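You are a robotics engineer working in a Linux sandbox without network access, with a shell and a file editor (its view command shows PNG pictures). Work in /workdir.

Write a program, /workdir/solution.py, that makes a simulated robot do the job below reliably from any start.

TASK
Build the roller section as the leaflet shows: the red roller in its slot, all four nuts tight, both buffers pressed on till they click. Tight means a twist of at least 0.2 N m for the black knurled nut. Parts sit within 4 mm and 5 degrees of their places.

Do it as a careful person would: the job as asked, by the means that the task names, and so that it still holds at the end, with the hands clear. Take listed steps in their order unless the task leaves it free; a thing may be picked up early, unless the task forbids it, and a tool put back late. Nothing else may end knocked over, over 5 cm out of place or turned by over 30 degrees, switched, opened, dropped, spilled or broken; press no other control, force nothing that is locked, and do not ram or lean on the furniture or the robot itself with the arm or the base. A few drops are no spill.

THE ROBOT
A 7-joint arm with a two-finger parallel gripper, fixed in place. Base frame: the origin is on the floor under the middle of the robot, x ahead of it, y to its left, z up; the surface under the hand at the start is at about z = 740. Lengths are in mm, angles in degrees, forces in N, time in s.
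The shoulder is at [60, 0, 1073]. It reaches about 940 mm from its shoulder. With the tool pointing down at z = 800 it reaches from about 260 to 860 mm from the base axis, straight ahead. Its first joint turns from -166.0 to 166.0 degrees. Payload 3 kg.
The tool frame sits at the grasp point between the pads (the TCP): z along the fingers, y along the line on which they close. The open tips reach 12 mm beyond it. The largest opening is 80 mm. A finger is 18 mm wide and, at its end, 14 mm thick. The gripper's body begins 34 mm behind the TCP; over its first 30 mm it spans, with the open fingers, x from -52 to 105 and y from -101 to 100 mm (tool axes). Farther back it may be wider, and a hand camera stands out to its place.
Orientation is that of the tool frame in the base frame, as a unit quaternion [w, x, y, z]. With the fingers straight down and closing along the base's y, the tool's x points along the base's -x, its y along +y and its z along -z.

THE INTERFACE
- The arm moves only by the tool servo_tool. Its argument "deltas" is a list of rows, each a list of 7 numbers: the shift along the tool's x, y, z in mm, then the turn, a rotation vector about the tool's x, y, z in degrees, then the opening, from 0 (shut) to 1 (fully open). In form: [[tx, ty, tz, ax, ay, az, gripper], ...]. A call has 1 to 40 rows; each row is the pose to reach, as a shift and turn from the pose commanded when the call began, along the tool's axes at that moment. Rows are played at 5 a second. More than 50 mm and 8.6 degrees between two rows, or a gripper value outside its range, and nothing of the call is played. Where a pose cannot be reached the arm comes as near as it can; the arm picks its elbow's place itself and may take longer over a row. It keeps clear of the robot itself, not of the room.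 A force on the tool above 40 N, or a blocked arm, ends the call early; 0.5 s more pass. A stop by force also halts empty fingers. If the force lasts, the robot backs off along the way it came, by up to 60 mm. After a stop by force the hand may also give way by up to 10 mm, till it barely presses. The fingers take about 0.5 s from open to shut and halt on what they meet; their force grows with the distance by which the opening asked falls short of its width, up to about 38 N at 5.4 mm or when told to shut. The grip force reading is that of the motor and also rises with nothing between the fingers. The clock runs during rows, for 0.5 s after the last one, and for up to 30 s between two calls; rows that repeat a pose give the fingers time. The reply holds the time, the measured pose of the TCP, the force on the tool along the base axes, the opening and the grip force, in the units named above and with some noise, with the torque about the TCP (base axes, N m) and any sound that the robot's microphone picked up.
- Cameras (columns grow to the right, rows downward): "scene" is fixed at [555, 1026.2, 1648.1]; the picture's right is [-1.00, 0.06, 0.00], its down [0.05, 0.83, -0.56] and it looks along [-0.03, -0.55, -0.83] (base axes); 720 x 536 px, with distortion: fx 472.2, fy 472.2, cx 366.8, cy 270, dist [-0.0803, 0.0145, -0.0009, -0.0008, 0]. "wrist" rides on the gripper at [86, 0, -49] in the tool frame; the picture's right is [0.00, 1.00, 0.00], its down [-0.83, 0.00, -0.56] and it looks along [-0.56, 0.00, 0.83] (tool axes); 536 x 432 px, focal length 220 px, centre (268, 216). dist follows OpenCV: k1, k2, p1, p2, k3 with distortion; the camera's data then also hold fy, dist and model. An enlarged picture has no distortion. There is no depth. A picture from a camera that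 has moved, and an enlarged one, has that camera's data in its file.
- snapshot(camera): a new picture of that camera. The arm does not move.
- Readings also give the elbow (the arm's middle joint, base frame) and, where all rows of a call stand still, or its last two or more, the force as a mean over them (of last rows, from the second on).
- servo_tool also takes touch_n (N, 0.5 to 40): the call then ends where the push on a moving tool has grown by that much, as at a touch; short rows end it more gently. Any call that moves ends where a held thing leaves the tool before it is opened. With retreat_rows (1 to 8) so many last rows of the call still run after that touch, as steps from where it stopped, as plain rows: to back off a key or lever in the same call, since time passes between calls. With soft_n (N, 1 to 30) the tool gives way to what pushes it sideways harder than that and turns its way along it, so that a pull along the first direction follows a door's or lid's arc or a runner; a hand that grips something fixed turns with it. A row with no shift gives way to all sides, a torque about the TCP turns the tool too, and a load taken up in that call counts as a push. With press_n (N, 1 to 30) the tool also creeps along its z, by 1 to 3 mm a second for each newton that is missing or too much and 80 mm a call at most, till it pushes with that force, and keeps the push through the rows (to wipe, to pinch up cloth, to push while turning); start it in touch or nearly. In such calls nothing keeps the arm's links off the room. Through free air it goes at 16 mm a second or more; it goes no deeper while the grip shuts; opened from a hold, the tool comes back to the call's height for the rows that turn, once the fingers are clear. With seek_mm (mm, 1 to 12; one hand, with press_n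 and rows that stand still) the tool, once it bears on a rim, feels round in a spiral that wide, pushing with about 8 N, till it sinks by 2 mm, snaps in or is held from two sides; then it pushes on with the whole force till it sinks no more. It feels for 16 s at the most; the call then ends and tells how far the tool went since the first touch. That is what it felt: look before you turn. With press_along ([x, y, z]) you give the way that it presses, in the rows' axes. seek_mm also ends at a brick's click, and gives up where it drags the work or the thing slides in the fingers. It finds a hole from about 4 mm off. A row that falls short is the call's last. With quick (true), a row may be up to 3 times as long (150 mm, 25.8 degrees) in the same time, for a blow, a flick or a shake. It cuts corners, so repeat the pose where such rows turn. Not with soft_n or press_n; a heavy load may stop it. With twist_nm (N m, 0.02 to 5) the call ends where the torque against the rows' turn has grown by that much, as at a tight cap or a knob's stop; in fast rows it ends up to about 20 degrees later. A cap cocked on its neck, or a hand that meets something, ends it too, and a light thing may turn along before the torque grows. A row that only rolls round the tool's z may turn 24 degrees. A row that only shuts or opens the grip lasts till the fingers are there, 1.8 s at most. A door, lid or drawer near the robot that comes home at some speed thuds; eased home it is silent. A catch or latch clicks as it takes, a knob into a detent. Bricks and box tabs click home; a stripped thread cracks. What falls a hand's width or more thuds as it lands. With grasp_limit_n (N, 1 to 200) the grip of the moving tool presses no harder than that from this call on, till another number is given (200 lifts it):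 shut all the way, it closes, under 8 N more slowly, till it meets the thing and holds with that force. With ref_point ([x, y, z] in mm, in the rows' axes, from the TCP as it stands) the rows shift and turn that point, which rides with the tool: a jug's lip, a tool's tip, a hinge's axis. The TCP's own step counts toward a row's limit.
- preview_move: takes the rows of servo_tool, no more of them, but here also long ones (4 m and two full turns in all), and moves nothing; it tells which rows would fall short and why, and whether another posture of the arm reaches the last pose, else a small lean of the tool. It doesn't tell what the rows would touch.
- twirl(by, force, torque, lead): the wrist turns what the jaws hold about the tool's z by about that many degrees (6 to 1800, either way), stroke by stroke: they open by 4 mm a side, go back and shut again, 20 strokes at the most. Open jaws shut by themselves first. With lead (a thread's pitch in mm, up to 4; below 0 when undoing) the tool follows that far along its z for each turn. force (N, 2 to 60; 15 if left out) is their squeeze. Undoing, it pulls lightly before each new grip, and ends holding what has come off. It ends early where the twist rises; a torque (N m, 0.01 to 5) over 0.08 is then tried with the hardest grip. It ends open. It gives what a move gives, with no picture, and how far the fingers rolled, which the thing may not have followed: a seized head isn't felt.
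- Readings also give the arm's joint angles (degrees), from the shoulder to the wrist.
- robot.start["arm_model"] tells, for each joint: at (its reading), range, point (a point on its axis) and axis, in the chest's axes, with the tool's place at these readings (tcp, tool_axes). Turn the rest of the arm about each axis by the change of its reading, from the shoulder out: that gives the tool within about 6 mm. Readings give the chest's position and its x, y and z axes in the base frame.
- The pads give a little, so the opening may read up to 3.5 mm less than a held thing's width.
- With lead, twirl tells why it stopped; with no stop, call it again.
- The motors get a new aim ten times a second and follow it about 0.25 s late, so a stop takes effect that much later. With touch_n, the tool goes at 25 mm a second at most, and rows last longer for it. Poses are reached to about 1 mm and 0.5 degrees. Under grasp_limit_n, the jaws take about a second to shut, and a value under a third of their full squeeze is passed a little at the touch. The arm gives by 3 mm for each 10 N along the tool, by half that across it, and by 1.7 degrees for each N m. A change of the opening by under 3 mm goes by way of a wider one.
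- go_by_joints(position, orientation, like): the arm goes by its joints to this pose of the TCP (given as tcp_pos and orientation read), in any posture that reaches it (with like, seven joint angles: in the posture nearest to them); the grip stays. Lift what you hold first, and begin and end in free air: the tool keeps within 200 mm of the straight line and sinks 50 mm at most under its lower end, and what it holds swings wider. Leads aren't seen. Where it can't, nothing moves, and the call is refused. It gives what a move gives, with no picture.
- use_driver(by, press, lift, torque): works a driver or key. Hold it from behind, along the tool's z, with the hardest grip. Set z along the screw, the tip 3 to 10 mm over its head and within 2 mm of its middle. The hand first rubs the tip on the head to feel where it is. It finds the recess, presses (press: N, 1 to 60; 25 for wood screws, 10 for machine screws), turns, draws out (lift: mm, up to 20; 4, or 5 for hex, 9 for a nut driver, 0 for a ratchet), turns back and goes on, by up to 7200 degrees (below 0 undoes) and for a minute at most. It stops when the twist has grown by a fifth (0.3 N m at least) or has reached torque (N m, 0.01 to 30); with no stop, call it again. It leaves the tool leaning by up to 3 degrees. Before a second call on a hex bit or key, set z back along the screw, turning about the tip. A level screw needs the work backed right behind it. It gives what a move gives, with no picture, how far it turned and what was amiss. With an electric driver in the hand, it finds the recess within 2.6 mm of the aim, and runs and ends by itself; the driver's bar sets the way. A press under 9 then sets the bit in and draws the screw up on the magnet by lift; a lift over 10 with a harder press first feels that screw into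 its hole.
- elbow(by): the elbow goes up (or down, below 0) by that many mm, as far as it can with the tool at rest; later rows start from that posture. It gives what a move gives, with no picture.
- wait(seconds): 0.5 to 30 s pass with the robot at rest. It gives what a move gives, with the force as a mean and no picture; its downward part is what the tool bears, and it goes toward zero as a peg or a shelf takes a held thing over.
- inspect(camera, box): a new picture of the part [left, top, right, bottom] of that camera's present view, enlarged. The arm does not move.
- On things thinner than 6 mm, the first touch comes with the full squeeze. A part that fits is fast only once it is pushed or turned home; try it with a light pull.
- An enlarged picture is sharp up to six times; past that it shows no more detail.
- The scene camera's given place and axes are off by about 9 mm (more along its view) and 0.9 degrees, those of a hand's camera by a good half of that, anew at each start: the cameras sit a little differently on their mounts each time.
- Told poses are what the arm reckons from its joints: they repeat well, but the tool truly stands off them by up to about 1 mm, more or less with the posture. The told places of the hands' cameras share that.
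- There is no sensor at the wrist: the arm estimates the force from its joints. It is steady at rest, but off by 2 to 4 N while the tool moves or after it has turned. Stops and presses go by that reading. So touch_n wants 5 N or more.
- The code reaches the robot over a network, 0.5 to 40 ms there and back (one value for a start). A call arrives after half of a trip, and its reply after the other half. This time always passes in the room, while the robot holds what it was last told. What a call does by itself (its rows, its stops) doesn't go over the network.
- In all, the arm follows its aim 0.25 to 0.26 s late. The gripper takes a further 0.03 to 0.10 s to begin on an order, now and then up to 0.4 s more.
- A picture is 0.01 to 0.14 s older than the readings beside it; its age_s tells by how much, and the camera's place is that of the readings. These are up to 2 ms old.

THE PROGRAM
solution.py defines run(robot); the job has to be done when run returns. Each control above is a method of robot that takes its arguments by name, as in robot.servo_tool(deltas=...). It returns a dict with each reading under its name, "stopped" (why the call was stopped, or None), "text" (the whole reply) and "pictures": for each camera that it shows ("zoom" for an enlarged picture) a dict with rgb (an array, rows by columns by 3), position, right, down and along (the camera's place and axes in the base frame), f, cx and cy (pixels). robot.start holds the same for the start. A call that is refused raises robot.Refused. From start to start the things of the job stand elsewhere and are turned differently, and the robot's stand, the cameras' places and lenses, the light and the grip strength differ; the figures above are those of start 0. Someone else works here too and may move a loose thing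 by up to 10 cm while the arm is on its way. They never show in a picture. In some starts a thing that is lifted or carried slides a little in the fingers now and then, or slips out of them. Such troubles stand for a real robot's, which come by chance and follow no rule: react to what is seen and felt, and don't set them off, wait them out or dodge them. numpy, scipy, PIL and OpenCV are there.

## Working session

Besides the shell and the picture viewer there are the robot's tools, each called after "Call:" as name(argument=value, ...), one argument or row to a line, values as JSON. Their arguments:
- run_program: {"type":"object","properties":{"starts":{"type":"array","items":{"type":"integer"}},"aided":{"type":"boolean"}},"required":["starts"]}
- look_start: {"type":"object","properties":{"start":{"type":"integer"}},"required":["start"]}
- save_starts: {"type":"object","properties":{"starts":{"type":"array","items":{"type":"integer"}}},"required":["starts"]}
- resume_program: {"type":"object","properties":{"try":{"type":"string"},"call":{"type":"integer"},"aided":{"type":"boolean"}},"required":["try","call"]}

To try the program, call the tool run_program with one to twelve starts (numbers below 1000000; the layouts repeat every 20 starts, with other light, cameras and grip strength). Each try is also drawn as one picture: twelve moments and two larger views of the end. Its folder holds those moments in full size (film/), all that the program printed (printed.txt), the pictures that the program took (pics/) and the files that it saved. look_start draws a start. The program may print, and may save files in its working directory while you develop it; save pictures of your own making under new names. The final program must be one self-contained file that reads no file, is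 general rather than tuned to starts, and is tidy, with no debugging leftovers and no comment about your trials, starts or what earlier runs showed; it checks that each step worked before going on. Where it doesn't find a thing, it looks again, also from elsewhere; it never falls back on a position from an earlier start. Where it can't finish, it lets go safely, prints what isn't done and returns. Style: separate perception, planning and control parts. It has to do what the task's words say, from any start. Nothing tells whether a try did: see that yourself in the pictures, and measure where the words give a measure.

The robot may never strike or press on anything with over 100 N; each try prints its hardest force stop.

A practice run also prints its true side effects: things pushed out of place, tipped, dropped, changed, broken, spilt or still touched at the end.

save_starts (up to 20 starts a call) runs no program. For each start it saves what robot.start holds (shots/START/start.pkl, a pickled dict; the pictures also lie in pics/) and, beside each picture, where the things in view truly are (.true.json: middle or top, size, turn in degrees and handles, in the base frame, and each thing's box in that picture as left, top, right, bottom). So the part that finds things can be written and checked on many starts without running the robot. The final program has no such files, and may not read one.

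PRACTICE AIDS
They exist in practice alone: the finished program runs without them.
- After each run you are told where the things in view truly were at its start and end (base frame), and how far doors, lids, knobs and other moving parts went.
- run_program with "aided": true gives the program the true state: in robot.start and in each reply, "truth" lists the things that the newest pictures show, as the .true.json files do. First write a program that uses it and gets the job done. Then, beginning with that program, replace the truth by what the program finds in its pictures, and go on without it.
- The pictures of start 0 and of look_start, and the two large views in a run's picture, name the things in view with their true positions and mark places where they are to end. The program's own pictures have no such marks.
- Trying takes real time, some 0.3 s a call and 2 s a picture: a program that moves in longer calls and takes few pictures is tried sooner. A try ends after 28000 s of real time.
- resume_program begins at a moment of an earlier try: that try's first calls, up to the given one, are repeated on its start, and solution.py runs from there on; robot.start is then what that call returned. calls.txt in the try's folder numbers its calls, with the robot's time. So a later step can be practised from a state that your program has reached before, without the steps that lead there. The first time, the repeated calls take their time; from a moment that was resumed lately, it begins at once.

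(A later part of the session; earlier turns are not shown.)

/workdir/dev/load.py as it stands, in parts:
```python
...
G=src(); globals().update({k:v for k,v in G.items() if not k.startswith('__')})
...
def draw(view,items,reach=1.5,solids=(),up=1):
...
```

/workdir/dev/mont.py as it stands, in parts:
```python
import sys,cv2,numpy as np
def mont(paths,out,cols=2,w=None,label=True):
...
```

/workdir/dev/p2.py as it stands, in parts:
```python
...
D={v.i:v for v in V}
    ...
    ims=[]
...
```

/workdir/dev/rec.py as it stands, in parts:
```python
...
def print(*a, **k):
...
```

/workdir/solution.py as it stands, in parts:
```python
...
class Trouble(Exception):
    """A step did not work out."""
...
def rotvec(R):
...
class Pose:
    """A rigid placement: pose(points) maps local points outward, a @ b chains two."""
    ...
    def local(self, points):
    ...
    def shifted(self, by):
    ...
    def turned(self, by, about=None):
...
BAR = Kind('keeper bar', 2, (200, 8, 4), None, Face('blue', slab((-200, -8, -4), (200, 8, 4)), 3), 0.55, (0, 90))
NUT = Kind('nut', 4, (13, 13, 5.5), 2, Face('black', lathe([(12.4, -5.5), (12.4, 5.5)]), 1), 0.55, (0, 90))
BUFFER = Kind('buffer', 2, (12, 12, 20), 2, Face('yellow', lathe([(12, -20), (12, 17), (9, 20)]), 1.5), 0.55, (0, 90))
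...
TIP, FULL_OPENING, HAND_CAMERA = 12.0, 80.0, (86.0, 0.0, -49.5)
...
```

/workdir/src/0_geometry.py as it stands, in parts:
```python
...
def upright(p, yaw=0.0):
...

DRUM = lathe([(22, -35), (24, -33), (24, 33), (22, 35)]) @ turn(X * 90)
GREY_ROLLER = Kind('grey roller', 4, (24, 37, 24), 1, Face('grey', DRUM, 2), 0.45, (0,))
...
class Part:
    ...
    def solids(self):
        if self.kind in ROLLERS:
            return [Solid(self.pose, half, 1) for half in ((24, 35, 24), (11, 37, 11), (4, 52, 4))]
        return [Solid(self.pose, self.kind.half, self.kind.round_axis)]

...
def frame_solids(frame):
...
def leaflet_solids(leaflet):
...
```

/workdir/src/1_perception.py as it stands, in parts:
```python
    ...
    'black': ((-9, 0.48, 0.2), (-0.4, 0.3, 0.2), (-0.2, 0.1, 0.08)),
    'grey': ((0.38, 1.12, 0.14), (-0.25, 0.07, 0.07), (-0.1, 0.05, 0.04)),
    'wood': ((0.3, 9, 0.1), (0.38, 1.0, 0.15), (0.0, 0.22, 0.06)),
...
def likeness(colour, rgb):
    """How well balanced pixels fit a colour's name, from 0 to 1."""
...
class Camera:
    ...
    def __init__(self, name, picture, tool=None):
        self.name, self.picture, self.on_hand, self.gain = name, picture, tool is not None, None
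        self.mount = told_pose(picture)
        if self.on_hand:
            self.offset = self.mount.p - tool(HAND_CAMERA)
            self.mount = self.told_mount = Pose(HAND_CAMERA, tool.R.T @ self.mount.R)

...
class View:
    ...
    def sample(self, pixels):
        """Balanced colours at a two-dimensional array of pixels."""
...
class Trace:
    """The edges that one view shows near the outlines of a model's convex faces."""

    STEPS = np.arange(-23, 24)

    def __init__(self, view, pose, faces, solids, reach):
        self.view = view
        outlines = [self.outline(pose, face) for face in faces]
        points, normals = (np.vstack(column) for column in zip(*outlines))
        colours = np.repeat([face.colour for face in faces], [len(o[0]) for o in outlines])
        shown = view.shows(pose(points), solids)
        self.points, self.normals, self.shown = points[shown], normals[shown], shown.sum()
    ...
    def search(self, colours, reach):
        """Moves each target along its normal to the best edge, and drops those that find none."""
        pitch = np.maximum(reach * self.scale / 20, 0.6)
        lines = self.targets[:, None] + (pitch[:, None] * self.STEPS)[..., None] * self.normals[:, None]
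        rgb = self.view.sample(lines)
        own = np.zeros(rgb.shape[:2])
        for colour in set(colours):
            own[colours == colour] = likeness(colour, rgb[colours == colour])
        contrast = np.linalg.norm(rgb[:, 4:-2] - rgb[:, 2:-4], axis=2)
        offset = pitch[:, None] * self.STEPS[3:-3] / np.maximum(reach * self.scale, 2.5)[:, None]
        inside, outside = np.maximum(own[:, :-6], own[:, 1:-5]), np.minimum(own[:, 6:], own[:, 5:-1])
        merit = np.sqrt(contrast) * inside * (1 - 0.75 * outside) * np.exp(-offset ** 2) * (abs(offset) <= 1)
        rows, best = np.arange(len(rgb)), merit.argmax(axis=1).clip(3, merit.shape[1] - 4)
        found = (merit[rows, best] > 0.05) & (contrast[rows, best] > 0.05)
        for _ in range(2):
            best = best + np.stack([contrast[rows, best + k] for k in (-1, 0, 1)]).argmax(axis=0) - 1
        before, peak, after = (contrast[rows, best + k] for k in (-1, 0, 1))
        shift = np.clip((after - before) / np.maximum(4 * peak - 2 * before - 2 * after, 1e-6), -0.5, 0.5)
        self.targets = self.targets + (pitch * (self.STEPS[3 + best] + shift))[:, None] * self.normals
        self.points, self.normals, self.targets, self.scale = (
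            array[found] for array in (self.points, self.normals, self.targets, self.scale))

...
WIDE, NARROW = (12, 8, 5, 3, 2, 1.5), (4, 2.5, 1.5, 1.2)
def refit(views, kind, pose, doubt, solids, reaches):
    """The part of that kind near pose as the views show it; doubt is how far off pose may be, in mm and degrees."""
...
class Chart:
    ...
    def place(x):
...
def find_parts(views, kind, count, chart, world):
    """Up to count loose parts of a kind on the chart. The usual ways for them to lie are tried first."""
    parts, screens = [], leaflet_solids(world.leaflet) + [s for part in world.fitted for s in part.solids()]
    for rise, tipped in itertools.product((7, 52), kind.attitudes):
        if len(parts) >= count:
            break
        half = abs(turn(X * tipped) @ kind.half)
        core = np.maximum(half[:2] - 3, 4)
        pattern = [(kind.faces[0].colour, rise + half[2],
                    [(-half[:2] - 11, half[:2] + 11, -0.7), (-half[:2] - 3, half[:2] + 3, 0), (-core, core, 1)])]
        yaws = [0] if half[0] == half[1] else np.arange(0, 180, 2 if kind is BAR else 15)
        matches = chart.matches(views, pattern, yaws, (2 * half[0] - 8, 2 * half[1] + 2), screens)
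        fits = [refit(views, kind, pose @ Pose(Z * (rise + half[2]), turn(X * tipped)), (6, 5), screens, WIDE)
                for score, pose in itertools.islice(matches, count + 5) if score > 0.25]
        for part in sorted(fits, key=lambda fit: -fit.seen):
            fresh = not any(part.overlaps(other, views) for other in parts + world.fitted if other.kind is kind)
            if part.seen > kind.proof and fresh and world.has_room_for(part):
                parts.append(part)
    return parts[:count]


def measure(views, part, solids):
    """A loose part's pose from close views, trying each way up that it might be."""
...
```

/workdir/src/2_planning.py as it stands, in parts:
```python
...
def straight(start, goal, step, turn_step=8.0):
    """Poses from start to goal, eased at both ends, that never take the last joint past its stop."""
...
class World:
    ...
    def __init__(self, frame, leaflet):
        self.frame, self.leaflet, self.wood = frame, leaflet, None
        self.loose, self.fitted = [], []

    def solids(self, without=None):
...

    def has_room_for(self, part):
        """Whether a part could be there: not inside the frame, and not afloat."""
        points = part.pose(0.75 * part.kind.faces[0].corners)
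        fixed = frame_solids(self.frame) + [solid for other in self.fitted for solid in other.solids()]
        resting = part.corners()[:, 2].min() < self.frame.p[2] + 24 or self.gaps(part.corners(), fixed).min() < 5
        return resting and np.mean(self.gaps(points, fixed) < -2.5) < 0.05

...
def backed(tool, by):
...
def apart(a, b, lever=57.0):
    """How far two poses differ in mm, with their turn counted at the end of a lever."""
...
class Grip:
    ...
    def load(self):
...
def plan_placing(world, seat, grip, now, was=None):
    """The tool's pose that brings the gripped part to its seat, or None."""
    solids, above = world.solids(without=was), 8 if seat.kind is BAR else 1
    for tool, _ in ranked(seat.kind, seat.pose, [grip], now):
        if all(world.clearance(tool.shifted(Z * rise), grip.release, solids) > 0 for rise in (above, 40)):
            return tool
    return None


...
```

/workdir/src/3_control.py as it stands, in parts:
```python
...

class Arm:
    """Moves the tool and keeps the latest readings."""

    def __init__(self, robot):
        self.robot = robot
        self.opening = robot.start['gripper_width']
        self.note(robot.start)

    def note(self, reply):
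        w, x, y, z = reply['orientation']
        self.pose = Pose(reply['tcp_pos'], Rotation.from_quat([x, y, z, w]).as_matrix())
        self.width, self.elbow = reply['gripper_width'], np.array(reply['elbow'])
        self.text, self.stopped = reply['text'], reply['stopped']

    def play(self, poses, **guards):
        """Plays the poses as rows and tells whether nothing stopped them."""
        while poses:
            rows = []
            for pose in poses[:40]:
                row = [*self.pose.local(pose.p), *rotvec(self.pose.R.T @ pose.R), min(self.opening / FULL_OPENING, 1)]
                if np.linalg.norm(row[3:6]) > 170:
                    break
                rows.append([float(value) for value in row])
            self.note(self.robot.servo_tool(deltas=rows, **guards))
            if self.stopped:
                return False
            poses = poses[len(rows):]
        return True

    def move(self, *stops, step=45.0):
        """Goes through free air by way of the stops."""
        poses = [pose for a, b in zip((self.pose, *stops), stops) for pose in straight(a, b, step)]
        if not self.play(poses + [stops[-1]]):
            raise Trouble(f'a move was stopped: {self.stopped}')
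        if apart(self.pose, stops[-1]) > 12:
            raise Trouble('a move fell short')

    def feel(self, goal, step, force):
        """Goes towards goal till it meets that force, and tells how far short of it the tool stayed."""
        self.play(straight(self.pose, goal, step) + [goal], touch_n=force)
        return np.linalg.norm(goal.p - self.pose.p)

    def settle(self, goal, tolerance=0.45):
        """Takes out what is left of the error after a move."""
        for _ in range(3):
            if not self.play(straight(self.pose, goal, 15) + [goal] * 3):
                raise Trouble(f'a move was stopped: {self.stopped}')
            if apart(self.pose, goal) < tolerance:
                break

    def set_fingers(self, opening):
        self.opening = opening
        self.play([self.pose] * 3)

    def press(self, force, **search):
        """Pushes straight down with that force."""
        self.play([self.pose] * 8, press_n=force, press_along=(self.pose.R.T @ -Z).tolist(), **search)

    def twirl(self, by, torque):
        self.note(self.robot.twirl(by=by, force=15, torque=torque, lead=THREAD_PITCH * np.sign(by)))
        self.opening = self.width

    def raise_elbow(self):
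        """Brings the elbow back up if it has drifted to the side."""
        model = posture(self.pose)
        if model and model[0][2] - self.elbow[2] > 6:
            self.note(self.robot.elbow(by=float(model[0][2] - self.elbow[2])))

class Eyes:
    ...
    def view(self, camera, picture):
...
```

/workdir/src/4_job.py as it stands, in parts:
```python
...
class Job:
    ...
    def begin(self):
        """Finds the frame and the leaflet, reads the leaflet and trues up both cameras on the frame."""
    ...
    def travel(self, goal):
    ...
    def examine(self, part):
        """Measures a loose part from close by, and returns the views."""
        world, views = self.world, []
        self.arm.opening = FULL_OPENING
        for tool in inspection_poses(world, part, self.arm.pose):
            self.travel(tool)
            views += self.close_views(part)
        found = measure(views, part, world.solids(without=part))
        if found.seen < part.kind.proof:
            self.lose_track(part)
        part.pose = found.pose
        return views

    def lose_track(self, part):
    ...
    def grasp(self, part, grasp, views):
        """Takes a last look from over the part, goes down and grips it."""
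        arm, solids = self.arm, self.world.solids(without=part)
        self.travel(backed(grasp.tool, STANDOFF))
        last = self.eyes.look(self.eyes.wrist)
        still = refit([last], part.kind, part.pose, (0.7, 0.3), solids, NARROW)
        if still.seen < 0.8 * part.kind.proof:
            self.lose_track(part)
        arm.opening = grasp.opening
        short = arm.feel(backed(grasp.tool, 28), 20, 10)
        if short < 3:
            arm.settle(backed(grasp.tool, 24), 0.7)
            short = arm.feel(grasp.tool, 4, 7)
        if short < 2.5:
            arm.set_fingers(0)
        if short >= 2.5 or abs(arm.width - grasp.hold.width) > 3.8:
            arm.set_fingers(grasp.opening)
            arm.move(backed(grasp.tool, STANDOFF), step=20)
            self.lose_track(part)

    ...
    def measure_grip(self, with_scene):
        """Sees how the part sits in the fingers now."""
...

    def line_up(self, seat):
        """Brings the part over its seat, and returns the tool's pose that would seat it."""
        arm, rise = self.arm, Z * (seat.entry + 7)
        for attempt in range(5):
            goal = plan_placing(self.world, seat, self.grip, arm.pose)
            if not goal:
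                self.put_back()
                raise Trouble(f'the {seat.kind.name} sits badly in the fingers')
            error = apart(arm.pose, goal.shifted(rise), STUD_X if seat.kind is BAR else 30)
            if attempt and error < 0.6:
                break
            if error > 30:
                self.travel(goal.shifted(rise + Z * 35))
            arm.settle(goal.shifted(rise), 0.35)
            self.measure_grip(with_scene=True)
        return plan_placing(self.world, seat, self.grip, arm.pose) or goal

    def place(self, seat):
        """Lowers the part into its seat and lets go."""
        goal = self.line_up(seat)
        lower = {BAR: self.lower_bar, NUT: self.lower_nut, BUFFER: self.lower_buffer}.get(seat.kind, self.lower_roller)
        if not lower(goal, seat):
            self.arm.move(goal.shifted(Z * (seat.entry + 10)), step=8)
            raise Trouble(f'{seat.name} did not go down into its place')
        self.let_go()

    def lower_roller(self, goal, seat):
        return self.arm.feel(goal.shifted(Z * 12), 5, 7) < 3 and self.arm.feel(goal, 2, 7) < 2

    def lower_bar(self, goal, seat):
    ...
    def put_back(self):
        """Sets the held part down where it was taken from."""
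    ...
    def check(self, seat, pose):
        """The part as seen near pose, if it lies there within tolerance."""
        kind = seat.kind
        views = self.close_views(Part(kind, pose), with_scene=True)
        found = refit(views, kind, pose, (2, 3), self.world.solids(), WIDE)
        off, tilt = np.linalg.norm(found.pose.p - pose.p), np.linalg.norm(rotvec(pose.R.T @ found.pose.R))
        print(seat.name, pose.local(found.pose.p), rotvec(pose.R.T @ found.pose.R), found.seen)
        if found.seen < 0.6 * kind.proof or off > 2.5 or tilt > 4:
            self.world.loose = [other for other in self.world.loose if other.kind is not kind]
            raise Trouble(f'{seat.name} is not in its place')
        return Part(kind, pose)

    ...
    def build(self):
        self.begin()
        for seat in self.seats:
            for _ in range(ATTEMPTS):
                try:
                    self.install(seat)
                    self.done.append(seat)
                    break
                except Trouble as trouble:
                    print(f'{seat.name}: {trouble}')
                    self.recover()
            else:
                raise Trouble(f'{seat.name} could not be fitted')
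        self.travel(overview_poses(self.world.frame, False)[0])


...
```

```bash
cd /workdir; sed -i 's/DRUM = lathe(\[(22, -35), (24, -33), (24, 33), (22, 35)\])/DRUM = lathe([(22, -34), (24, -32), (24, 32), (22, 34)])/; s/for half in ((24, 35, 24), (11, 37, 11)/for half in ((24, 34, 24), (11, 37, 11)/' src/0_geometry.py; cd dev; cat > p4.py <<'E'
from p2 import *
cases=[((30,32),(705,-463,770)),((76,78),(705,-395,770)),((129,131),(555,-428,770)),((152,154),(555,-292,770)),((190,191),(705,-85,782)),((119,120),(705,-149,782)),((47,48),(704,-213,819)),((122,124,126,127),(555,-428,770)),((145,147,149,150),(555,-428,770)),((145,147,149,150),(893.5,-626.7,772)),((2,4,6,8),(555,-428,770))]
for g in [G['COLOURS']['grey'],((0.25, 1.15, 0.14), (-0.25, 0.07, 0.07), (-0.1, 0.05, 0.04)),((0.25, 1.15, 0.14), (-0.25, 0.1, 0.1), (-0.1, 0.075, 0.04)),((0.25, 1.15, 0.14), (-0.25, 0.15, 0.1), (-0.15, 0.09, 0.05))]:
    G['COLOURS']['grey']=g; print(g)
    ims=[]
    for ii,pos in cases:
        vs=[D[i] for i in ii]; sol=frame_solids(P)+leaflet_solids(upright((488,-71,741),89))
        f=refit(vs,GREY_ROLLER,upright(pos,90),(3,2),sol,WIDE)
        print('   ',ii,f'{f.pose.p-pos} {f.seen:.2f}')
        ims.append(cv2.resize(draw(vs[0],[(f.pose,f.kind.faces)],1.5,sol),(536,432)))
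cv2.imwrite('/tmp/a.png',np.vstack([np.hstack(ims[:3]),np.hstack(ims[4:7])]))
E
python3 p4.py
```

```text
[704.61 -84.65 740.  ] 0.9301480860575579 [ 90.98  -0.66 -47.22]
0.9733036707452726
((0.38, 1.12, 0.14), (-0.25, 0.07, 0.07), (-0.1, 0.05, 0.04))
    (30, 32) [ 0.02 -0.41 -0.19] 0.50
    (76, 78) [-0.25 -0.96  1.95] 0.63
    (129, 131) [-0.23  0.51  0.61] 0.40
    (152, 154) [ 0.11 -0.24  1.53] 0.53
    (190, 191) [-0.11 -0.1   0.81] 0.74
    (119, 120) [-0.55  0.44  0.75] 0.78
    (47, 48) [ 0.45 -1.41 -0.03] 0.80
    (122, 124, 126, 127) [-0.56  0.52  0.01] 0.66
    (145, 147, 149, 150) [-0.75  0.5   0.17] 0.66
    (145, 147, 149, 150) [ 1.54 -0.7  -0.57] 0.63
    (2, 4, 6, 8) [-0.83  0.48  0.09] 0.65
((0.25, 1.15, 0.14), (-0.25, 0.07, 0.07), (-0.1, 0.05, 0.04))
    (30, 32) [ 0.02 -0.42 -0.18] 0.51
    (76, 78) [-0.26 -0.95  1.92] 0.63
    (129, 131) [-0.25  0.53  0.57] 0.40
    (152, 154) [ 0.1  -0.23  1.53] 0.53
    (190, 191) [-0.11 -0.08  0.82] 0.90
    (119, 120) [-0.55  0.45  0.76] 0.89
    (47, 48) [ 0.45 -1.39 -0.01] 0.90
    (122, 124, 126, 127) [-0.42  0.5  -0.08] 0.71
    (145, 147, 149, 150) [-0.74  0.5   0.16] 0.70
    (145, 147, 149, 150) [ 1.38 -0.69 -0.53] 0.64
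    (2, 4, 6, 8) [-0.74  0.5   0.  ] 0.69
((0.25, 1.15, 0.14), (-0.25, 0.1, 0.1), (-0.1, 0.075, 0.04))
    (30, 32) [ 0.05 -0.42 -0.07] 0.56
    (76, 78) [-0.23 -1.    2.  ] 0.68
    (129, 131) [-0.22  0.43  0.79] 0.58
    (152, 154) [ 0.1  -0.24  1.62] 0.57
    (190, 191) [-0.11 -0.08  0.83] 0.90
    (119, 120) [-0.55  0.45  0.75] 0.88
    (47, 48) [ 0.46 -1.39 -0.01] 0.90
    (122, 124, 126, 127) [-0.24  0.52  0.13] 0.74
    (145, 147, 149, 150) [-0.56  0.53  0.46] 0.77
    (145, 147, 149, 150) [ 2.12 -0.79 -0.75] 0.66
    (2, 4, 6, 8) [-0.25  0.5   0.06] 0.78
((0.25, 1.15, 0.14), (-0.25, 0.15, 0.1), (-0.15, 0.09, 0.05))
    (30, 32) [ 0.05 -0.42 -0.05] 0.58
    (76, 78) [-0.2  -0.93  1.74] 0.70
    (129, 131) [-0.25  0.45  0.79] 0.64
    (152, 154) [ 0.1  -0.21  1.61] 0.62
    (190, 191) [-0.11 -0.08  0.83] 0.91
    (119, 120) [-0.55  0.45  0.76] 0.88
    (47, 48) [ 0.46 -1.39 -0.01] 0.90
    (122, 124, 126, 127) [-0.13  0.52  0.13] 0.81
    (145, 147, 149, 150) [-0.57  0.52  0.31] 0.82
    (145, 147, 149, 150) [ 1.22 -0.55 -0.11] 0.66
    (2, 4, 6, 8) [-0.18  0.53  0.25] 0.82
```

View /tmp/a.png

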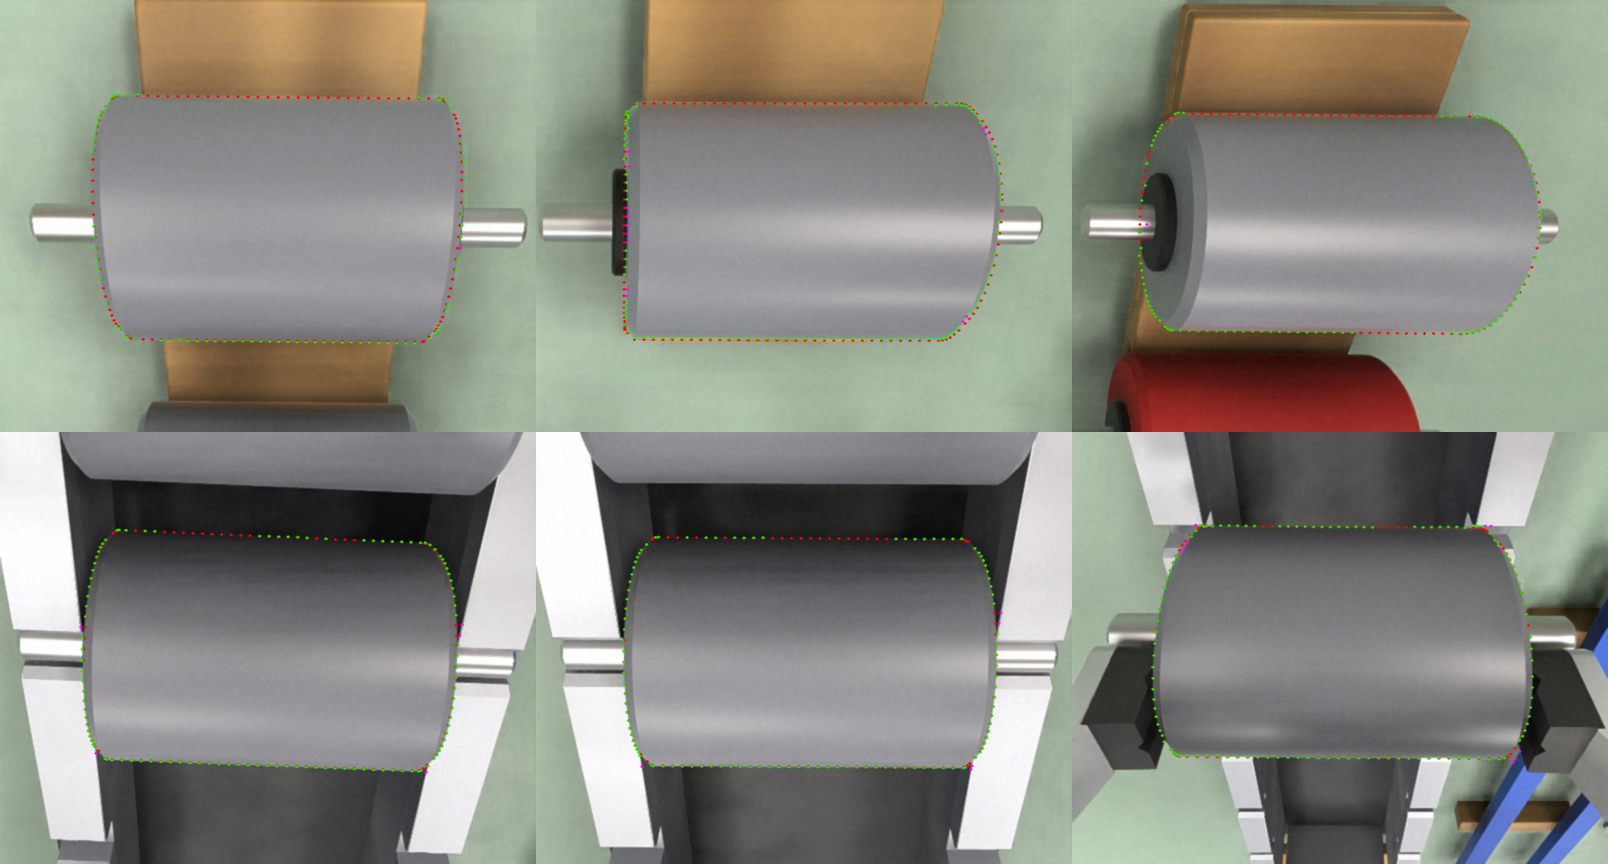

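```bash
cd /workdir; python3 - <<'E'
import re
p='src/1_perception.py'; s=open(p).read()
old=s[s.index("        pitch = np.maximum(reach * self.scale / 20, 0.6)"):s.index("        rows, best = np.arange(len(rgb))")]
new='''        pitch = np.maximum(max(reach / 20, 0.25) * self.scale, 0.6)
        lines = self.targets[:, None] + (pitch[:, None] * self.STEPS)[..., None] * self.normals[:, None]
        rgb = self.view.sample(lines)
        own = np.zeros(rgb.shape[:2])
        for colour in set(colours):
            own[colours == colour] = likeness(colour, rgb[colours == colour])
        steps = self.STEPS[7:-3]

        def along(values, shift):
            return values[:, 7 + shift:7 + shift + len(steps)]

        contrast = np.linalg.norm(along(rgb, 1) - along(rgb, -1), axis=2)
        offset = pitch[:, None] * steps / np.maximum(reach * self.scale, 2.5)[:, None]
        inside = np.max([along(own, -2), along(own, -3), 0.4 * along(own, -7)], axis=0)
        outside = np.minimum(along(own, 2), along(own, 3))
        merit = np.sqrt(contrast) * inside * (1 - 0.75 * outside) * np.exp(-offset ** 2) * (abs(offset) <= 1)
'''
s=s.replace(old,new).replace("STEPS = np.arange(-23, 24)","STEPS = np.arange(-27, 24)").replace("(self.STEPS[3 + best] + shift)","(steps[best] + shift)")
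s=s.replace("'grey': ((0.38, 1.12, 0.14), (-0.25, 0.07, 0.07), (-0.1, 0.05, 0.04)),","'grey': ((0.27, 1.15, 0.14), (-0.25, 0.09, 0.08), (-0.1, 0.06, 0.04)),")
open(p,'w').write(s)
E
cd dev; sed -i "s/^for g in .*/for g in [G['COLOURS']['grey']]:/" p4.py; python3 p4.py; cat c5.py c6.py | head -50
```

```text
[704.61 -84.65 740.  ] 0.9307069013690975 [ 90.99  -0.67 -47.23]
0.9721913236929922
((0.27, 1.15, 0.14), (-0.25, 0.09, 0.08), (-0.1, 0.06, 0.04))
    (30, 32) [ 0.05 -0.51  0.49] 0.87
    (76, 78) [-0.22 -1.06  2.12] 0.77
    (129, 131) [-0.24  0.46  0.93] 0.81
    (152, 154) [ 0.09 -0.23  1.58] 0.63
    (190, 191) [-0.11 -0.06  0.85] 0.93
    (119, 120) [-0.54  0.45  0.77] 0.91
    (47, 48) [ 0.47 -1.39  0.  ] 0.90
    (122, 124, 126, 127) [-0.34  0.5  -0.07] 0.78
    (145, 147, 149, 150) [-0.64  0.51  0.15] 0.79
    (145, 147, 149, 150) [ 1.44 -0.67 -0.56] 0.65
    (2, 4, 6, 8) [-0.65  0.48 -0.11] 0.81
from load import *
import time
from mont import mont
ims=[]
for run in ['009_start12','009_start13','009_start18','009_start19']:
    log,cams,V,P,sup=calibrated(run); print(run,sup)
    sv=[v for v in V if v.file[:3] in('005','008','011') or (v.i in (4,7,10) and not v.zoom)][:3]; sv=[v for v in V if not v.zoom and v.camera.name=='wrist'][:3]
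    zz=[v for v in V if v.zoom][0]; sc=[v for v in V if v.camera.name=='scene'][0]
    truth=log[0][2]['truth']; T=trueframe()
    t=time.time(); L=find_leaflet(sv,Chart(P,(500,500),6)); 
    lt=[T.local(o['centre']) for o in truth if 'leaf' in o['name']]
    if L is None: print('no leaflet'); continue
    print(' leaflet',P.local(L((0,94,133))),'%.1f'%wrap(heading(L.x)-heading(P.x)),rotvec(P.R.T@L.R),lt,read_red_slot(sv[:1],L),read_red_slot([zz],L),'t %.1f'%(time.time()-t))
    ims.append(draw(sv[0],[(L,LEAFLET_FACES)],3))
    ch=Chart(L@SHEET@Pose(TOP_VIEW_MIDDLE),TOP_VIEW_HALF,.25); im=zz.sample(zz.project(ch.points).reshape(*ch.shape,2)); ims.append(np.clip(np.rot90(im)[...,::-1]*190,0,255).astype(np.uint8))
    ch=Chart(P@Pose((0,60,0)),(540,280),3); sol=leaflet_solids(L)[:1]
    for kind in (GREY_ROLLER,RED_ROLLER,BAR,NUT,BUFFER):
        t=time.time(); ps=find_parts(sv+[sc],kind,ch,sol); print('  ',kind.name,len(ps),'t %.1f'%(time.time()-t),end=': ')
        for p in ps:
            q=P.local(p.pose.p); d=min((q-T.local(o['centre']) for o in truth),key=np.linalg.norm)
            print(d.round(1),'%.2f'%p.seen,'tilt %.0f'%(angle_between(p.pose.z,Z) if kind not in ROLLERS else 90-angle_between(p.pose.y,Z)),end='; ')
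        print()
mont(ims,'../pics/a.png',4,480)
from load import *
from mont import mont
ims=[]
for run in ['009_start12','009_start13']:
    log,cams,V,P,sup=calibrated(run)
    sv=[v for v in V if not v.zoom and v.camera.name=='wrist'][:3]; zz=[v for v in V if v.zoom][0]
    ch=Chart(P,(500,500),6)
    for k,(sc,pose) in enumerate(itertools.islice(ch.matches(sv,leaflet_pattern(),np.arange(0,360,3),(100,100)),3)):
        L,seen=align(sv,LEAFLET_FACES,pose.nudged,(15,15,1,.3,.1,3),lambda _:(),(20,12,6,3,2))
        print(sc,P.local(pose.p),P.local(L.p),heading(L.x)-heading(P.x),seen,read_red_slot(sv,L))
        if k==0:
            ims+=[draw(v,[(L,LEAFLET_FACES)],3) for v in sv]
            c=Chart(L@SHEET@Pose((0,150,0)),(230,170),.8); im=zz.sample(zz.project(c.points).reshape(*c.shape,2)); ims.append(np.clip(np.rot90(im)[...,::-1]*190,0,255).astype(np.uint8))
mont(ims,'../pics/a.png',4,480)
```

```bash
cd /workdir; python3 - <<'E'
p='src/3_control.py'; s=open(p).read()
old=s[s.index("class Arm:"):s.index("    def twirl(self")]
new='''class Arm:
    """Moves the tool and keeps the latest readings. pose is where the tool is, aim where it was last told to be."""

    def __init__(self, robot):
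        self.robot = robot
        self.opening = robot.start['gripper_width']
        self.note(robot.start)

    def note(self, reply):
        w, x, y, z = reply['orientation']
        self.aim = self.pose = Pose(reply['tcp_pos'], Rotation.from_quat([x, y, z, w]).as_matrix())
        self.width, self.elbow = reply['gripper_width'], np.array(reply['elbow'])
        self.text, self.stopped = reply['text'], reply['stopped']

    def play(self, poses, **guards):
        """Plays the poses as rows and tells whether nothing stopped them."""
        while poses:
            rows = []
            for pose in poses[:40]:
                row = [*self.aim.local(pose.p), *rotvec(self.aim.R.T @ pose.R), min(self.opening / FULL_OPENING, 1)]
                if np.linalg.norm(row[3:6]) > 170:
                    break
                rows.append([float(value) for value in row])
            self.note(self.robot.servo_tool(deltas=rows, **guards))
            if self.stopped:
                return False
            last, poses = poses[len(rows) - 1], poses[len(rows):]
            if apart(self.pose, last) < 1.8:
                self.aim = last.shifted(0.25 * (self.pose.p - last.p)).turned(0.25 * rotvec(self.pose.R @ last.R.T))
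        return True

    def move(self, *stops, step=45.0, rest=1):
        """Goes through free air by way of the stops, and rests for so many rows at the last."""
        poses = [pose for a, b in zip((self.aim, *stops), stops) for pose in straight(a, b, step)]
        if not self.play(poses + [stops[-1]] * rest):
            raise Trouble(f'a move was stopped: {self.stopped}')
        if apart(self.pose, stops[-1]) > 12:
            raise Trouble('a move fell short')

    def settle(self, goal):
        """Goes to goal as exactly as the arm can."""
        for _ in range(2):
            self.move(goal, step=15, rest=2)
            if apart(self.pose, goal) < 1.2:
                break

    def feel(self, goal, step, force):
        """Goes towards goal till it meets that force, and tells how far short of it the tool stayed."""
        self.play(straight(self.aim, goal, step) + [goal], touch_n=force)
        return np.linalg.norm(goal.p - self.pose.p)

    def set_fingers(self, opening):
        self.opening = opening
        self.play([self.aim] * 3)

    def press(self, force, **search):
        """Pushes straight down with that force."""
        self.play([self.aim] * 8, press_n=force, press_along=(self.aim.R.T @ -Z).tolist(), **search)

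'''
s=s.replace(old,new); open(p,'w').write(s)

p='src/4_job.py'; s=open(p).read()
old=s[s.index("    def line_up(self"):s.index("    def place(self")]
new='''    def line_up(self, seat):
        """Brings the part over its seat, and returns the tool's pose that would seat it."""
        arm, rise, goal = self.arm, Z * (seat.entry + 7), None
        for _ in range(5):
            earlier, goal = goal, plan_placing(self.world, seat, self.grip, arm.pose)
            if not goal:
                self.put_back()
                raise Trouble(f'the {seat.kind.name} sits badly in the fingers')
            if apart(arm.pose, goal.shifted(rise)) > 30:
                self.travel(goal.shifted(rise + Z * 35))
            arm.settle(goal.shifted(rise))
            if earlier and apart(earlier, goal, max(seat.kind.half)) < 2:
                return goal
            self.measure_grip(with_scene=True)
        raise Trouble(f'the {seat.kind.name} keeps shifting in the fingers')

'''
s=s.replace(old,new)
s=s.replace("arm.settle(backed(grasp.tool, 24), 0.7)","arm.settle(backed(grasp.tool, 24))")
s=s.replace("self.arm.feel(goal, 2, 7) < 2\n","self.arm.feel(goal, 2, 7) < 4\n")
s=s.replace('''        found = measure(views, part, world.solids(without=part))
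        if found.seen < part.kind.proof:
            self.lose_track(part)
''','''        found = measure(views, part, world.solids(without=part)) if views else None
        if not found or found.seen < part.kind.proof:
            world.phantoms.append(part)
            self.lose_track(part)
''')
s=s.replace('''        self.begin()
        for seat in self.seats:
''','''        self.begin()
        for seat in self.seats[len(self.done):]:
''')
s=s.replace("print(seat.name, pose.local","print('~ check', seat.name, pose.local")
open(p,'w').write(s)

p='src/2_planning.py'; s=open(p).read()
s=s.replace("self.loose, self.fitted = [], []","self.loose, self.fitted, self.phantoms = [], [], []")
s=s.replace("8 if seat.kind is BAR else 1","{BAR: 8, NUT: 1, BUFFER: 1}.get(seat.kind, 3.5)")
s=s.replace('''    def has_room_for(self, part):''','''    def credit(self, part):
        """How much to believe in a part: less where a close look has shown nothing before."""
        misses = sum(other.kind is part.kind and np.linalg.norm(other.pose.p - part.pose.p) < 30 for other in self.phantoms)
        return part.seen - 0.3 * misses

    def has_room_for(self, part):''')
open(p,'w').write(s)
p='src/1_perception.py'; s=open(p).read()
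s=s.replace("sorted(fits, key=lambda fit: -fit.seen)","sorted(fits, key=world.credit, reverse=True)")
open(p,'w').write(s)
E
cat >> dev/rec.py <<'E'

# state pickles for resuming
class _P(_pk.Pickler):
    def persistent_id(s, o):
        if isinstance(o, _Rec): return 'REC'
        if isinstance(o, type) and globals().get(o.__name__) is o and o.__name__ in _CLS: return o.__name__
        if isinstance(o, Kind): return next(k for k, v in globals().items() if v is o)
class _U(_pk.Unpickler):
    def persistent_load(s, n): return globals()[n]
_CLS = {k for k, v in list(globals().items()) if isinstance(v, type) and v.__module__ == Job.__module__}
_fetch0, _begin0, _tight0 = Job.fetch, Job.begin, Job.tighten
RESUME = None
def _save(job):
    n = len(REC.log) - 1 + (RESUME[1] if RESUME else 0)
    with open(f'state_{n}.pkl', 'wb') as f: _P(f).dump(job.__dict__)
    print('~ state', n)
def _fetch(self, seat):
    _save(self); return _fetch0(self, seat)
def _begin(self):
    if not RESUME: return _begin0(self)
def _init(self, robot, _i=Job.__init__):
    if not RESUME: return _i(self, robot)
    import glob as _g
    self.__dict__.update(_U(open(_g.glob(f'/workdir/runs/{RESUME[0]}/state_{RESUME[1]}.pkl')[0], 'rb')).load())
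Job.fetch, Job.begin, Job.__init__ = _fetch, _begin, _init
E
cat > dev/mk.sh <<'E'
#!/bin/bash
# usage: dev/mk.sh [run call] [stop_after_n_seats]
cd /workdir; ./build.sh dev/rec.py
if [ -n "$1" ] && [ "$1" != "-" ]; then echo "RESUME = ('$1', $2)" >> solution.py; fi
if [ -n "$3" ]; then cat >> solution.py <<F
_inst0 = Job.install
def _inst(self, seat):
    if len(self.done) >= $3: _save(self); raise SystemError('dev stop')
    return _inst0(self, seat)
Job.install = _inst
F
fi
python3 -c "import ast;ast.parse(open('/workdir/solution.py').read())"
E
chmod +x dev/mk.sh; cat build.sh; dev/mk.sh; sed -i 's/self.picture, self.on_hand, self.gain = name, picture,/self.picture, self.on_hand, self.gain = name, picture,/' src/1_perception.py; python3 -c "import solution"; rm -f trace.txt
```

```text
#!/bin/sh
# ./build.sh [extra dev files...]
cd /workdir && cat src/[0-9]*.py "$@" > solution.py && python3 -c "import ast;ast.parse(open('solution.py').read())" && wc -l solution.py
1514 solution.py
```

Call:
run_program(
  starts=[1],
)

```text
start 1: the program ran to its end; ended at 533 s after 349 calls; force stops 0; side effects: none; picture: runs/011_start1/film.png
truly, at the start (base frame, mm): grey drum roller middle [555.0, -428.0, 770.0], turned 90.0 degrees; grey drum roller middle [555.0, -292.0, 770.0], turned 90.0 degrees; grey drum roller middle [705.0, -464.0, 770.0], turned 90.0 degrees; red brake roller middle [555.0, -360.0, 770.0], turned 90.0 degrees; grey drum roller middle [705.0, -396.0, 770.0], turned 90.0 degrees; blue keeper bar middle [591.0, 23.0, 758.0], turned 87.0 degrees; blue keeper bar middle [535.0, 29.0, 758.0], turned 88.0 degrees; black knurled nut middle [754.0, 217.0, 753.0], turned 85.0 degrees; black knurled nut middle [729.0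, 274.0, 753.0], turned 95.0 degrees; yellow end buffer middle [758.0, 325.0, 768.0], turned 81.0 degrees; black knurled nut middle [702.0, 206.0, 753.0], turned 91.0 degrees; black knurled nut middle [685.0, 260.0, 753.0], turned 90.0 degrees; yellow end buffer middle [692.0, 330.0, 768.0], turned 83.0 degrees; leaflet middle [392.0, -70.0, 873.0], turned 89.0 degrees
truly, at the end (base frame, mm): grey drum roller middle [705.0, 43.0, 782.0], turned 90.0 degrees; grey drum roller middle [705.0, -85.0, 782.0], turned 90.0 degrees; grey drum roller middle [705.0, -213.0, 782.0], turned 90.0 degrees; red brake roller middle [705.0, -21.0, 782.0], turned 90.0 degrees; grey drum roller middle [705.0, -149.0, 782.0], turned 90.0 degrees; blue keeper bar middle [750.0, -85.0, 791.0], turned 90.0 degrees; blue keeper bar middle [659.0, -85.0, 791.0], turned 90.0 degrees; black knurled nut middle [754.0, 217.0, 753.0], turned 85.0 degrees; black knurled nut middle [729.0, 274.0, 753.0], turned 95.0 degrees; yellow end buffer middle [758.0, 325.0, 768.0], turned 81.0 degrees; black knurled nut middle [702.0, 206.0, 753.0], turned 91.0 degrees; black knurled nut middle [685.0, 260.0, 753.0], turned 90.0 degrees; yellow end buffer middle [692.0, 330.0, 768.0], turned 83.0 degrees
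nut 1: the nut is not where it was
nut 1: the nut is not where it was
nut 1: the nut is not where it was
nut 1: the nut is not where it was
nut 1: the nut is not where it was
nut 1: the nut is not where it was
nut 1: the nut is not where it was
nut 1: the nut is not where it was
Stopped: nut 1 could not be fitted
real time 344.8362498283386
```

```bash
cd /workdir; cat > dev/tr.sh <<'E'
#!/bin/bash
# dev/tr.sh run from-pattern lines
f=$(ls -d /workdir/runs/$1*|head -1)/trace.txt
sed -n "/$2/,\$p" $f | grep -v "== measure_grip" | grep -v "^~ find_parts" | sed -e "s/np.float64//g; s/array//g; s/'mean force: [^']*'//; s/\[\] *$//; s/{'touch_n': \([0-9]*\)}/T\1/; s/ q3=[-0-9]* q7=[-0-9]*//; s/\([0-9]\.[0-9][0-9]\)[0-9]*/\1/g; s/  */ /g" | cut -c1-${4:-190} | head -${3:-80}
E
chmod +x dev/tr.sh; dev/tr.sh 011 "fetch bar 1" 125 | grep -v "^~ \(keeper\|buffer\)"
```

```text
~ == fetch bar 1 real 140
~ plan_pick tool [590.78 55.69 771.78] yaw/lean ((267.51), ([-0.1, -3. , 0. ])) open 32 w 16 (0.1s)
 #152 servo n=7 p=[665.4, -77.5, 876.9] F=[0.1, 0.4, -1.1] w=79.9 t=235.8 
 #156 servo n=6 p=[575.2, -75.5, 876.8] F=[1.7, -0.3, -2.5] w=79.9 t=237.7 
~ measure keeper bar [590.19 23.24 758.76] x[-0.04 -1. -0. ] z[-0. -0. 1.] seen 0.99 (0.2s)
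~ plan_pick tool [590.53 55.24 768.76] yaw/lean ((267.51), ([-0.18, -6. , 0. ])) open 32 w 16 (0.1s)
 #160 servo n=7 p=[583.2, 55.7, 837.9] F=[-0.1, 0.1, -2.5] w=79.9 t=240.2 
 #162 servo n=6 T10 p=[588.0, 55.3, 796.4] F=[0.8, 0.0, 1.5] w=32.0 t=242.8 
 #163 servo n=3 p=[588.1, 54.9, 792.9] F=[0.8, 0.2, 0.7] w=32.0 t=243.9 
 #164 servo n=10 T7 p=[590.4, 55.1, 769.0] F=[-0.7, 0.0, 0.3] w=32.0 t=246.5 
 #165 servo n=3 p=[590.3, 55.1, 769.0] F=[-1.1, 0.1, 0.2] w=15.6 t=247.8 
 #166 servo n=6 p=[590.1, 55.0, 793.5] F=[-1.1, -0.1, -3.6] w=15.6 t=249.5 
 #167 servo n=6 p=[590.7, 55.0, 853.0] F=[-0.5, 0.0, -2.2] w=15.6 t=251.3 
~ == place bar 1 real 150
 #168 servo n=11 p=[749.8, -52.2, 862.2] F=[-2.2, 1.6, -1.6] w=15.6 t=254.2 
 #169 servo n=7 p=[749.7, -53.0, 827.1] F=[-1.4, -0.3, -1.3] w=15.6 t=256.1 
~ measure_grip (([31.22, 0.02, 9.65]), ([-0.43, -0.08, -0.07]), 'part', ([749.73, -84.38, 817.55]))
 #174 servo n=3 p=[749.7, -53.0, 826.8] F=[-1.1, -0.2, -1.5] w=15.6 t=257.5 
~ measure_grip (([31.51, 0.01, 10.17]), ([-0.4 , -0.07, -0.07]), 'part', ([749.65, -84.43, 817.1 ]))
 #179 servo n=3 p=[749.7, -52.9, 827.3] F=[-1.2, -0.2, -1.8] w=15.6 t=258.9 
 #180 servo n=12 T7 p=[749.1, -53.0, 811.4] F=[0.0, 0.1, 0.0] w=15.6 t=261.9 
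~ measure_grip (([31.47, 0.04, 10.04]), ([-0.68, -0.03, -0.07]), 'part', ([749.31, -84.7 , 801.72]))
 #185 servo n=5 T7 p=[750.4, -52.7, 810.1] F=[-0.8, -0.2, -2.2] w=15.6 t=263.7 
 #186 servo n=7 T7 p=[750.3, -52.9, 806.0] F=[-0.3, -0.5, -0.5] w=15.6 t=265.6 
 #187 servo n=3 p=[750.4, -52.8, 805.9] F=[0.4, 0.0, 0.4] w=24.5 t=266.9 
 #188 servo n=10 p=[750.6, -53.3, 866.1] F=[1.8, 0.9, -1.6] w=24.5 t=269.5 
~ check bar 1 [-0.08 -0.29 0.16] [-2.51 0.01 0.05] 0.99
~ state 192
~ == fetch bar 2 real 165
~ plan_pick None (0.3s)
 #193 servo n=8 p=[612.0, -71.9, 872.7] F=[1.0, -0.1, 0.7] w=79.9 t=272.2 
 #197 servo n=7 p=[521.5, -70.2, 873.8] F=[2.1, 0.7, 0.2] w=79.9 t=274.4 
~ measure keeper bar [534.1 29.14 758.95] x[-0.03 -1. -0. ] z[-0. -0. 1.] seen 0.99 (0.3s)
~ plan_pick None (0.2s)
~ == pull_clear real 170
~ plan_pick None (0.2s)
~ plan_pick None (0.2s)
~ plan_pick None (0.2s)
~ plan_pick None (0.2s)
~ plan_pick None (0.2s)
~ plan_pick None (0.2s)
~ plan_pick None (0.2s)
~ plan_pick tool [538.48 181.06 769.01] yaw/lean ((268.34), ([ 0.1, -0. , 0. ])) open 32 w 16 (0.0s)
~ plan_pull ('tool [539.55 218.05 767.27] yaw/lean ((268.34), ([ 0.1, -0. , 0. ])) open 32 w 16', [([539.55, 218.05, 769.27]), ([543.43, 352.99, 769.27])]) (1.3s)
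 #201 servo n=11 p=[539.5, 217.9, 836.7] F=[0.1, 0.3, -0.9] w=79.9 t=279.1 
 #203 servo n=6 T10 p=[539.0, 217.4, 794.4] F=[0.6, -0.1, 0.9] w=31.6 t=281.7 
 #204 servo n=3 p=[539.4, 217.6, 790.4] F=[0.9, -0.3, 1.5] w=31.6 t=282.9 
 #205 servo n=3 p=[539.5, 217.7, 790.5] F=[0.9, -0.5, 1.3] w=31.6 t=284.0 
 #206 servo n=9 T7 p=[540.0, 217.6, 767.6] F=[0.0, 0.0, -0.1] w=31.6 t=286.3 
 #207 servo n=3 p=[540.1, 217.6, 767.6] F=[0.2, 0.2, -0.2] w=16.0 t=287.6 
 #208 servo n=2 T15 p=[539.3, 217.6, 768.8] F=[0.0, 0.3, -2.3] w=16.0 t=288.6 
 #209 servo n=31 T15 p=[543.1, 353.6, 769.0] F=[0.4, -1.6, -0.6] w=16.0 t=295.3 
 #210 servo n=3 p=[543.2, 353.4, 769.0] F=[0.6, -1.5, 0.4] w=39.8 t=296.6 
 #211 servo n=7 p=[542.7, 353.3, 838.9] F=[-0.9, 0.9, -0.6] w=39.8 t=298.6 
~ == survey real 185
 #212 servo n=26 p=[615.3, -273.5, 1079.3] F=[0.5, -5.3, -0.2] w=39.8 t=304.4 
 #214 servo n=15 p=[574.8, 212.8, 1080.1] F=[-0.2, -4.6, 0.4] w=39.8 t=308.0 
 #216 servo n=10 p=[555.5, -25.5, 1080.0] F=[2.0, -3.5, 0.0] w=39.8 t=310.6 
~ find_leaflet (([489.35, -71.41, 740.8 ]), (88.88)) (1.5s)
~ nut [754.45 217.88 754.36] x[-0. 1. -0.06] z[0.12 0.06 0.99] seen 1.00
~ nut [729.15 275.38 754.23] x[-0. 1. -0.06] z[0.12 0.06 0.99] seen 1.00
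~ nut [702.31 206.37 754.29] x[-0. 1. -0.06] z[0.11 0.06 0.99] seen 1.00
~ nut [770.48 -94.93 760.45] x[-0.05 1. 0. ] z[ 0.99 0.05 -0.16] seen 0.64 (2.7s)
~ state 218
~ == fetch bar 2 real 200
~ plan_pick tool [539.38 198.21 764.5 ] yaw/lean ((268.39), ([-3.15, 0.09, 0. ])) open 32 w 16 (0.0s)
 #219 servo n=22 p=[615.6, 64.0, 872.2] F=[0.4, -0.4, 2.3] w=79.9 t=323.6 
 #223 servo n=6 p=[525.5, 65.7, 871.4] F=[1.4, -0.1, 0.3] w=79.9 t=325.5 
~ measure keeper bar [537.69 164.94 755.71] x[-0.03 -1. 0.05] z[0. 0.05 1. ] seen 0.99 (0.2s)
~ plan_pick tool [538.62 197.41 763.99] yaw/lean ((268.36), ([-3.06, 0.09, 0. ])) open 32 w 16 (0.0s)
 #227 servo n=8 p=[538.7, 200.9, 833.9] F=[0.1, 0.9, 1.7] w=79.9 t=328.1 
 #229 servo n=6 T10 p=[538.9, 199.0, 792.3] F=[-0.2, -0.8, -0.1] w=31.6 t=330.7 
 #230 servo n=3 p=[538.7, 198.7, 787.8] F=[-0.5, -0.6, -0.6] w=31.6 t=331.8 
 #231 servo n=9 T7 p=[539.0, 196.8, 764.1] F=[0.3, 0.3, -0.3] w=31.6 t=334.2 
 #232 servo n=3 p=[538.1, 197.3, 763.9] F=[-0.3, -0.5, -0.4] w=15.3 t=335.5 
 #233 servo n=6 p=[538.0, 197.8, 788.7] F=[0.1, -0.2, -3.6] w=15.3 t=337.2 
 #234 servo n=6 p=[538.1, 197.7, 848.5] F=[0.4, 0.1, -3.2] w=15.3 t=338.9 
~ == place bar 2 real 212
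 #235 servo n=14 p=[659.5, -52.2, 862.6] F=[-0.9, 1.2, -0.7] w=15.3 t=342.4 
 #236 servo n=7 p=[660.0, -51.9, 827.8] F=[-0.2, 1.2, 0.0] w=15.3 t=344.4 
 #237 servo n=3 p=[659.9, -52.7, 827.2] F=[-0.2, 1.2, -0.8] w=15.3 t=345.5 
~ measure_grip (([31.44, 0.02, 10.18]), ([ 0.82, -0.14, 0.08]), 'part', ([659.87, -83.96, 816.97]))
 #242 servo n=3 p=[659.4, -53.3, 827.6] F=[0.2, 1.3, -1.3] w=15.3 t=346.9 
~ measure_grip (([30.78, 0.02, 9.71]), ([ 0.82, -0.19, 0.07]), 'part', ([659.52, -84.27, 818.18]))
 #247 servo n=3 p=[660.3, -53.9, 827.1] F=[0.2, 1.3, -1.3] w=15.3 t=348.3 
 #248 servo n=12 T7 p=[659.9, -53.4, 811.2] F=[0.1, -1.0, -0.9] w=15.3 t=351.2 
~ measure_grip (([31.27, 0.06, 10.25]), ([ 1.47, -0.21, 0. ]), 'part', ([659.77, -84.68, 801.22]))
 #253 servo n=5 T7 p=[659.3, -53.9, 809.7] F=[0.2, 0.5, -0.8] w=15.3 t=353.0 
 #254 servo n=7 T7 p=[659.3, -53.9, 805.8] F=[-0.1, 0.2, -1.4] w=15.3 t=354.9 
 #255 servo n=3 p=[659.3, -54.0, 805.8] F=[0.2, -0.1, -0.8] w=25.5 t=356.3 
 #256 servo n=10 p=[659.1, -54.3, 866.1] F=[1.0, -0.6, -1.5] w=25.5 t=358.8 
~ check bar 2 [0.28 0.62 0.37] [0.27 0.03 0.09] 0.98
~ state 260
~ == fetch nut 1 real 230
~ plan_pick None (0.0s)
~ plan_pick tool [754.45 217.88 766.86] yaw/lean ((270.03), ([-0., 0., 0.])) open 42 w 26 (0.1s)
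 #261 servo n=11 p=[786.9, 202.6, 870.7] F=[0.1, -1.2, -2.2] w=79.9 t=362.0 
 #263 servo n=3 p=[744.7, 217.8, 869.9] F=[1.4, -0.7, -1.2] w=79.9 t=363.2 
~ measure nut [754.73 219.26 755.74] x[ 0. 0.91 -0.41] z[-0.02 0.41 0.91] seen 0.42 (0.0s)
nut 1: the nut is not where it was
~ == recover real 233
~ state 264
~ == fetch nut 1 real 233
~ == survey real 233
 #265 servo n=18 p=[714.8, -86.3, 1080.7] F=[0.0, 0.8, -1.9] w=79.9 t=367.5 
 #267 servo n=10 p=[734.2, -349.1, 1080.1] F=[-0.5, 1.2, -0.2] w=79.9 t=370.1 
 #269 servo n=17 p=[654.2, 212.0, 1080.2] F=[-0.2, -0.2, -0.1] w=79.9 t=374.1 
~ find_leaflet (([487.27, -70.56, 743.66]), (88.97)) (1.4s)
~ nut [684.68 260.93 754.71] x[ 0. 0.99 -0.13] z[-0.03 0.13 0.99] seen 1.00
~ nut [728.8 275.06 755.13] x[-0. 0.99 -0.13] z[0. 0.13 0.99] seen 0.98
~ nut [701.78 206.44 754.49] x[ 0. 1. -0.06] z[-0.09 0.06 0.99] seen 0.89
~ nut [754.01 217.75 754.89] x[ 0. 0.99 -0.13] z[-0.02 0.13 0.99] seen 0.96 (1.4s)
~ plan_pick tool [754.01 217.75 767.39] yaw/lean ((315.03), ([-0., -0., 0.])) open 42 w 26 (0.1s)
 #272 servo n=22 p=[785.7, 202.5, 869.4] F=[0.4, -1.4, 0.4] w=79.9 t=384.1 
 #274 servo n=3 p=[743.4, 218.2, 870.0] F=[0.3, 0.0, -1.4] w=79.9 t=385.3 
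~ measure nut [754.68 220.43 753.95] x[-0.01 0.93 -0.37] z[0.03 0.37 0.93] seen 0.42 (0.0s)
nut 1: the nut is not where it was
~ == recover real 248
~ state 275
~ == fetch nut 1 real 248
```

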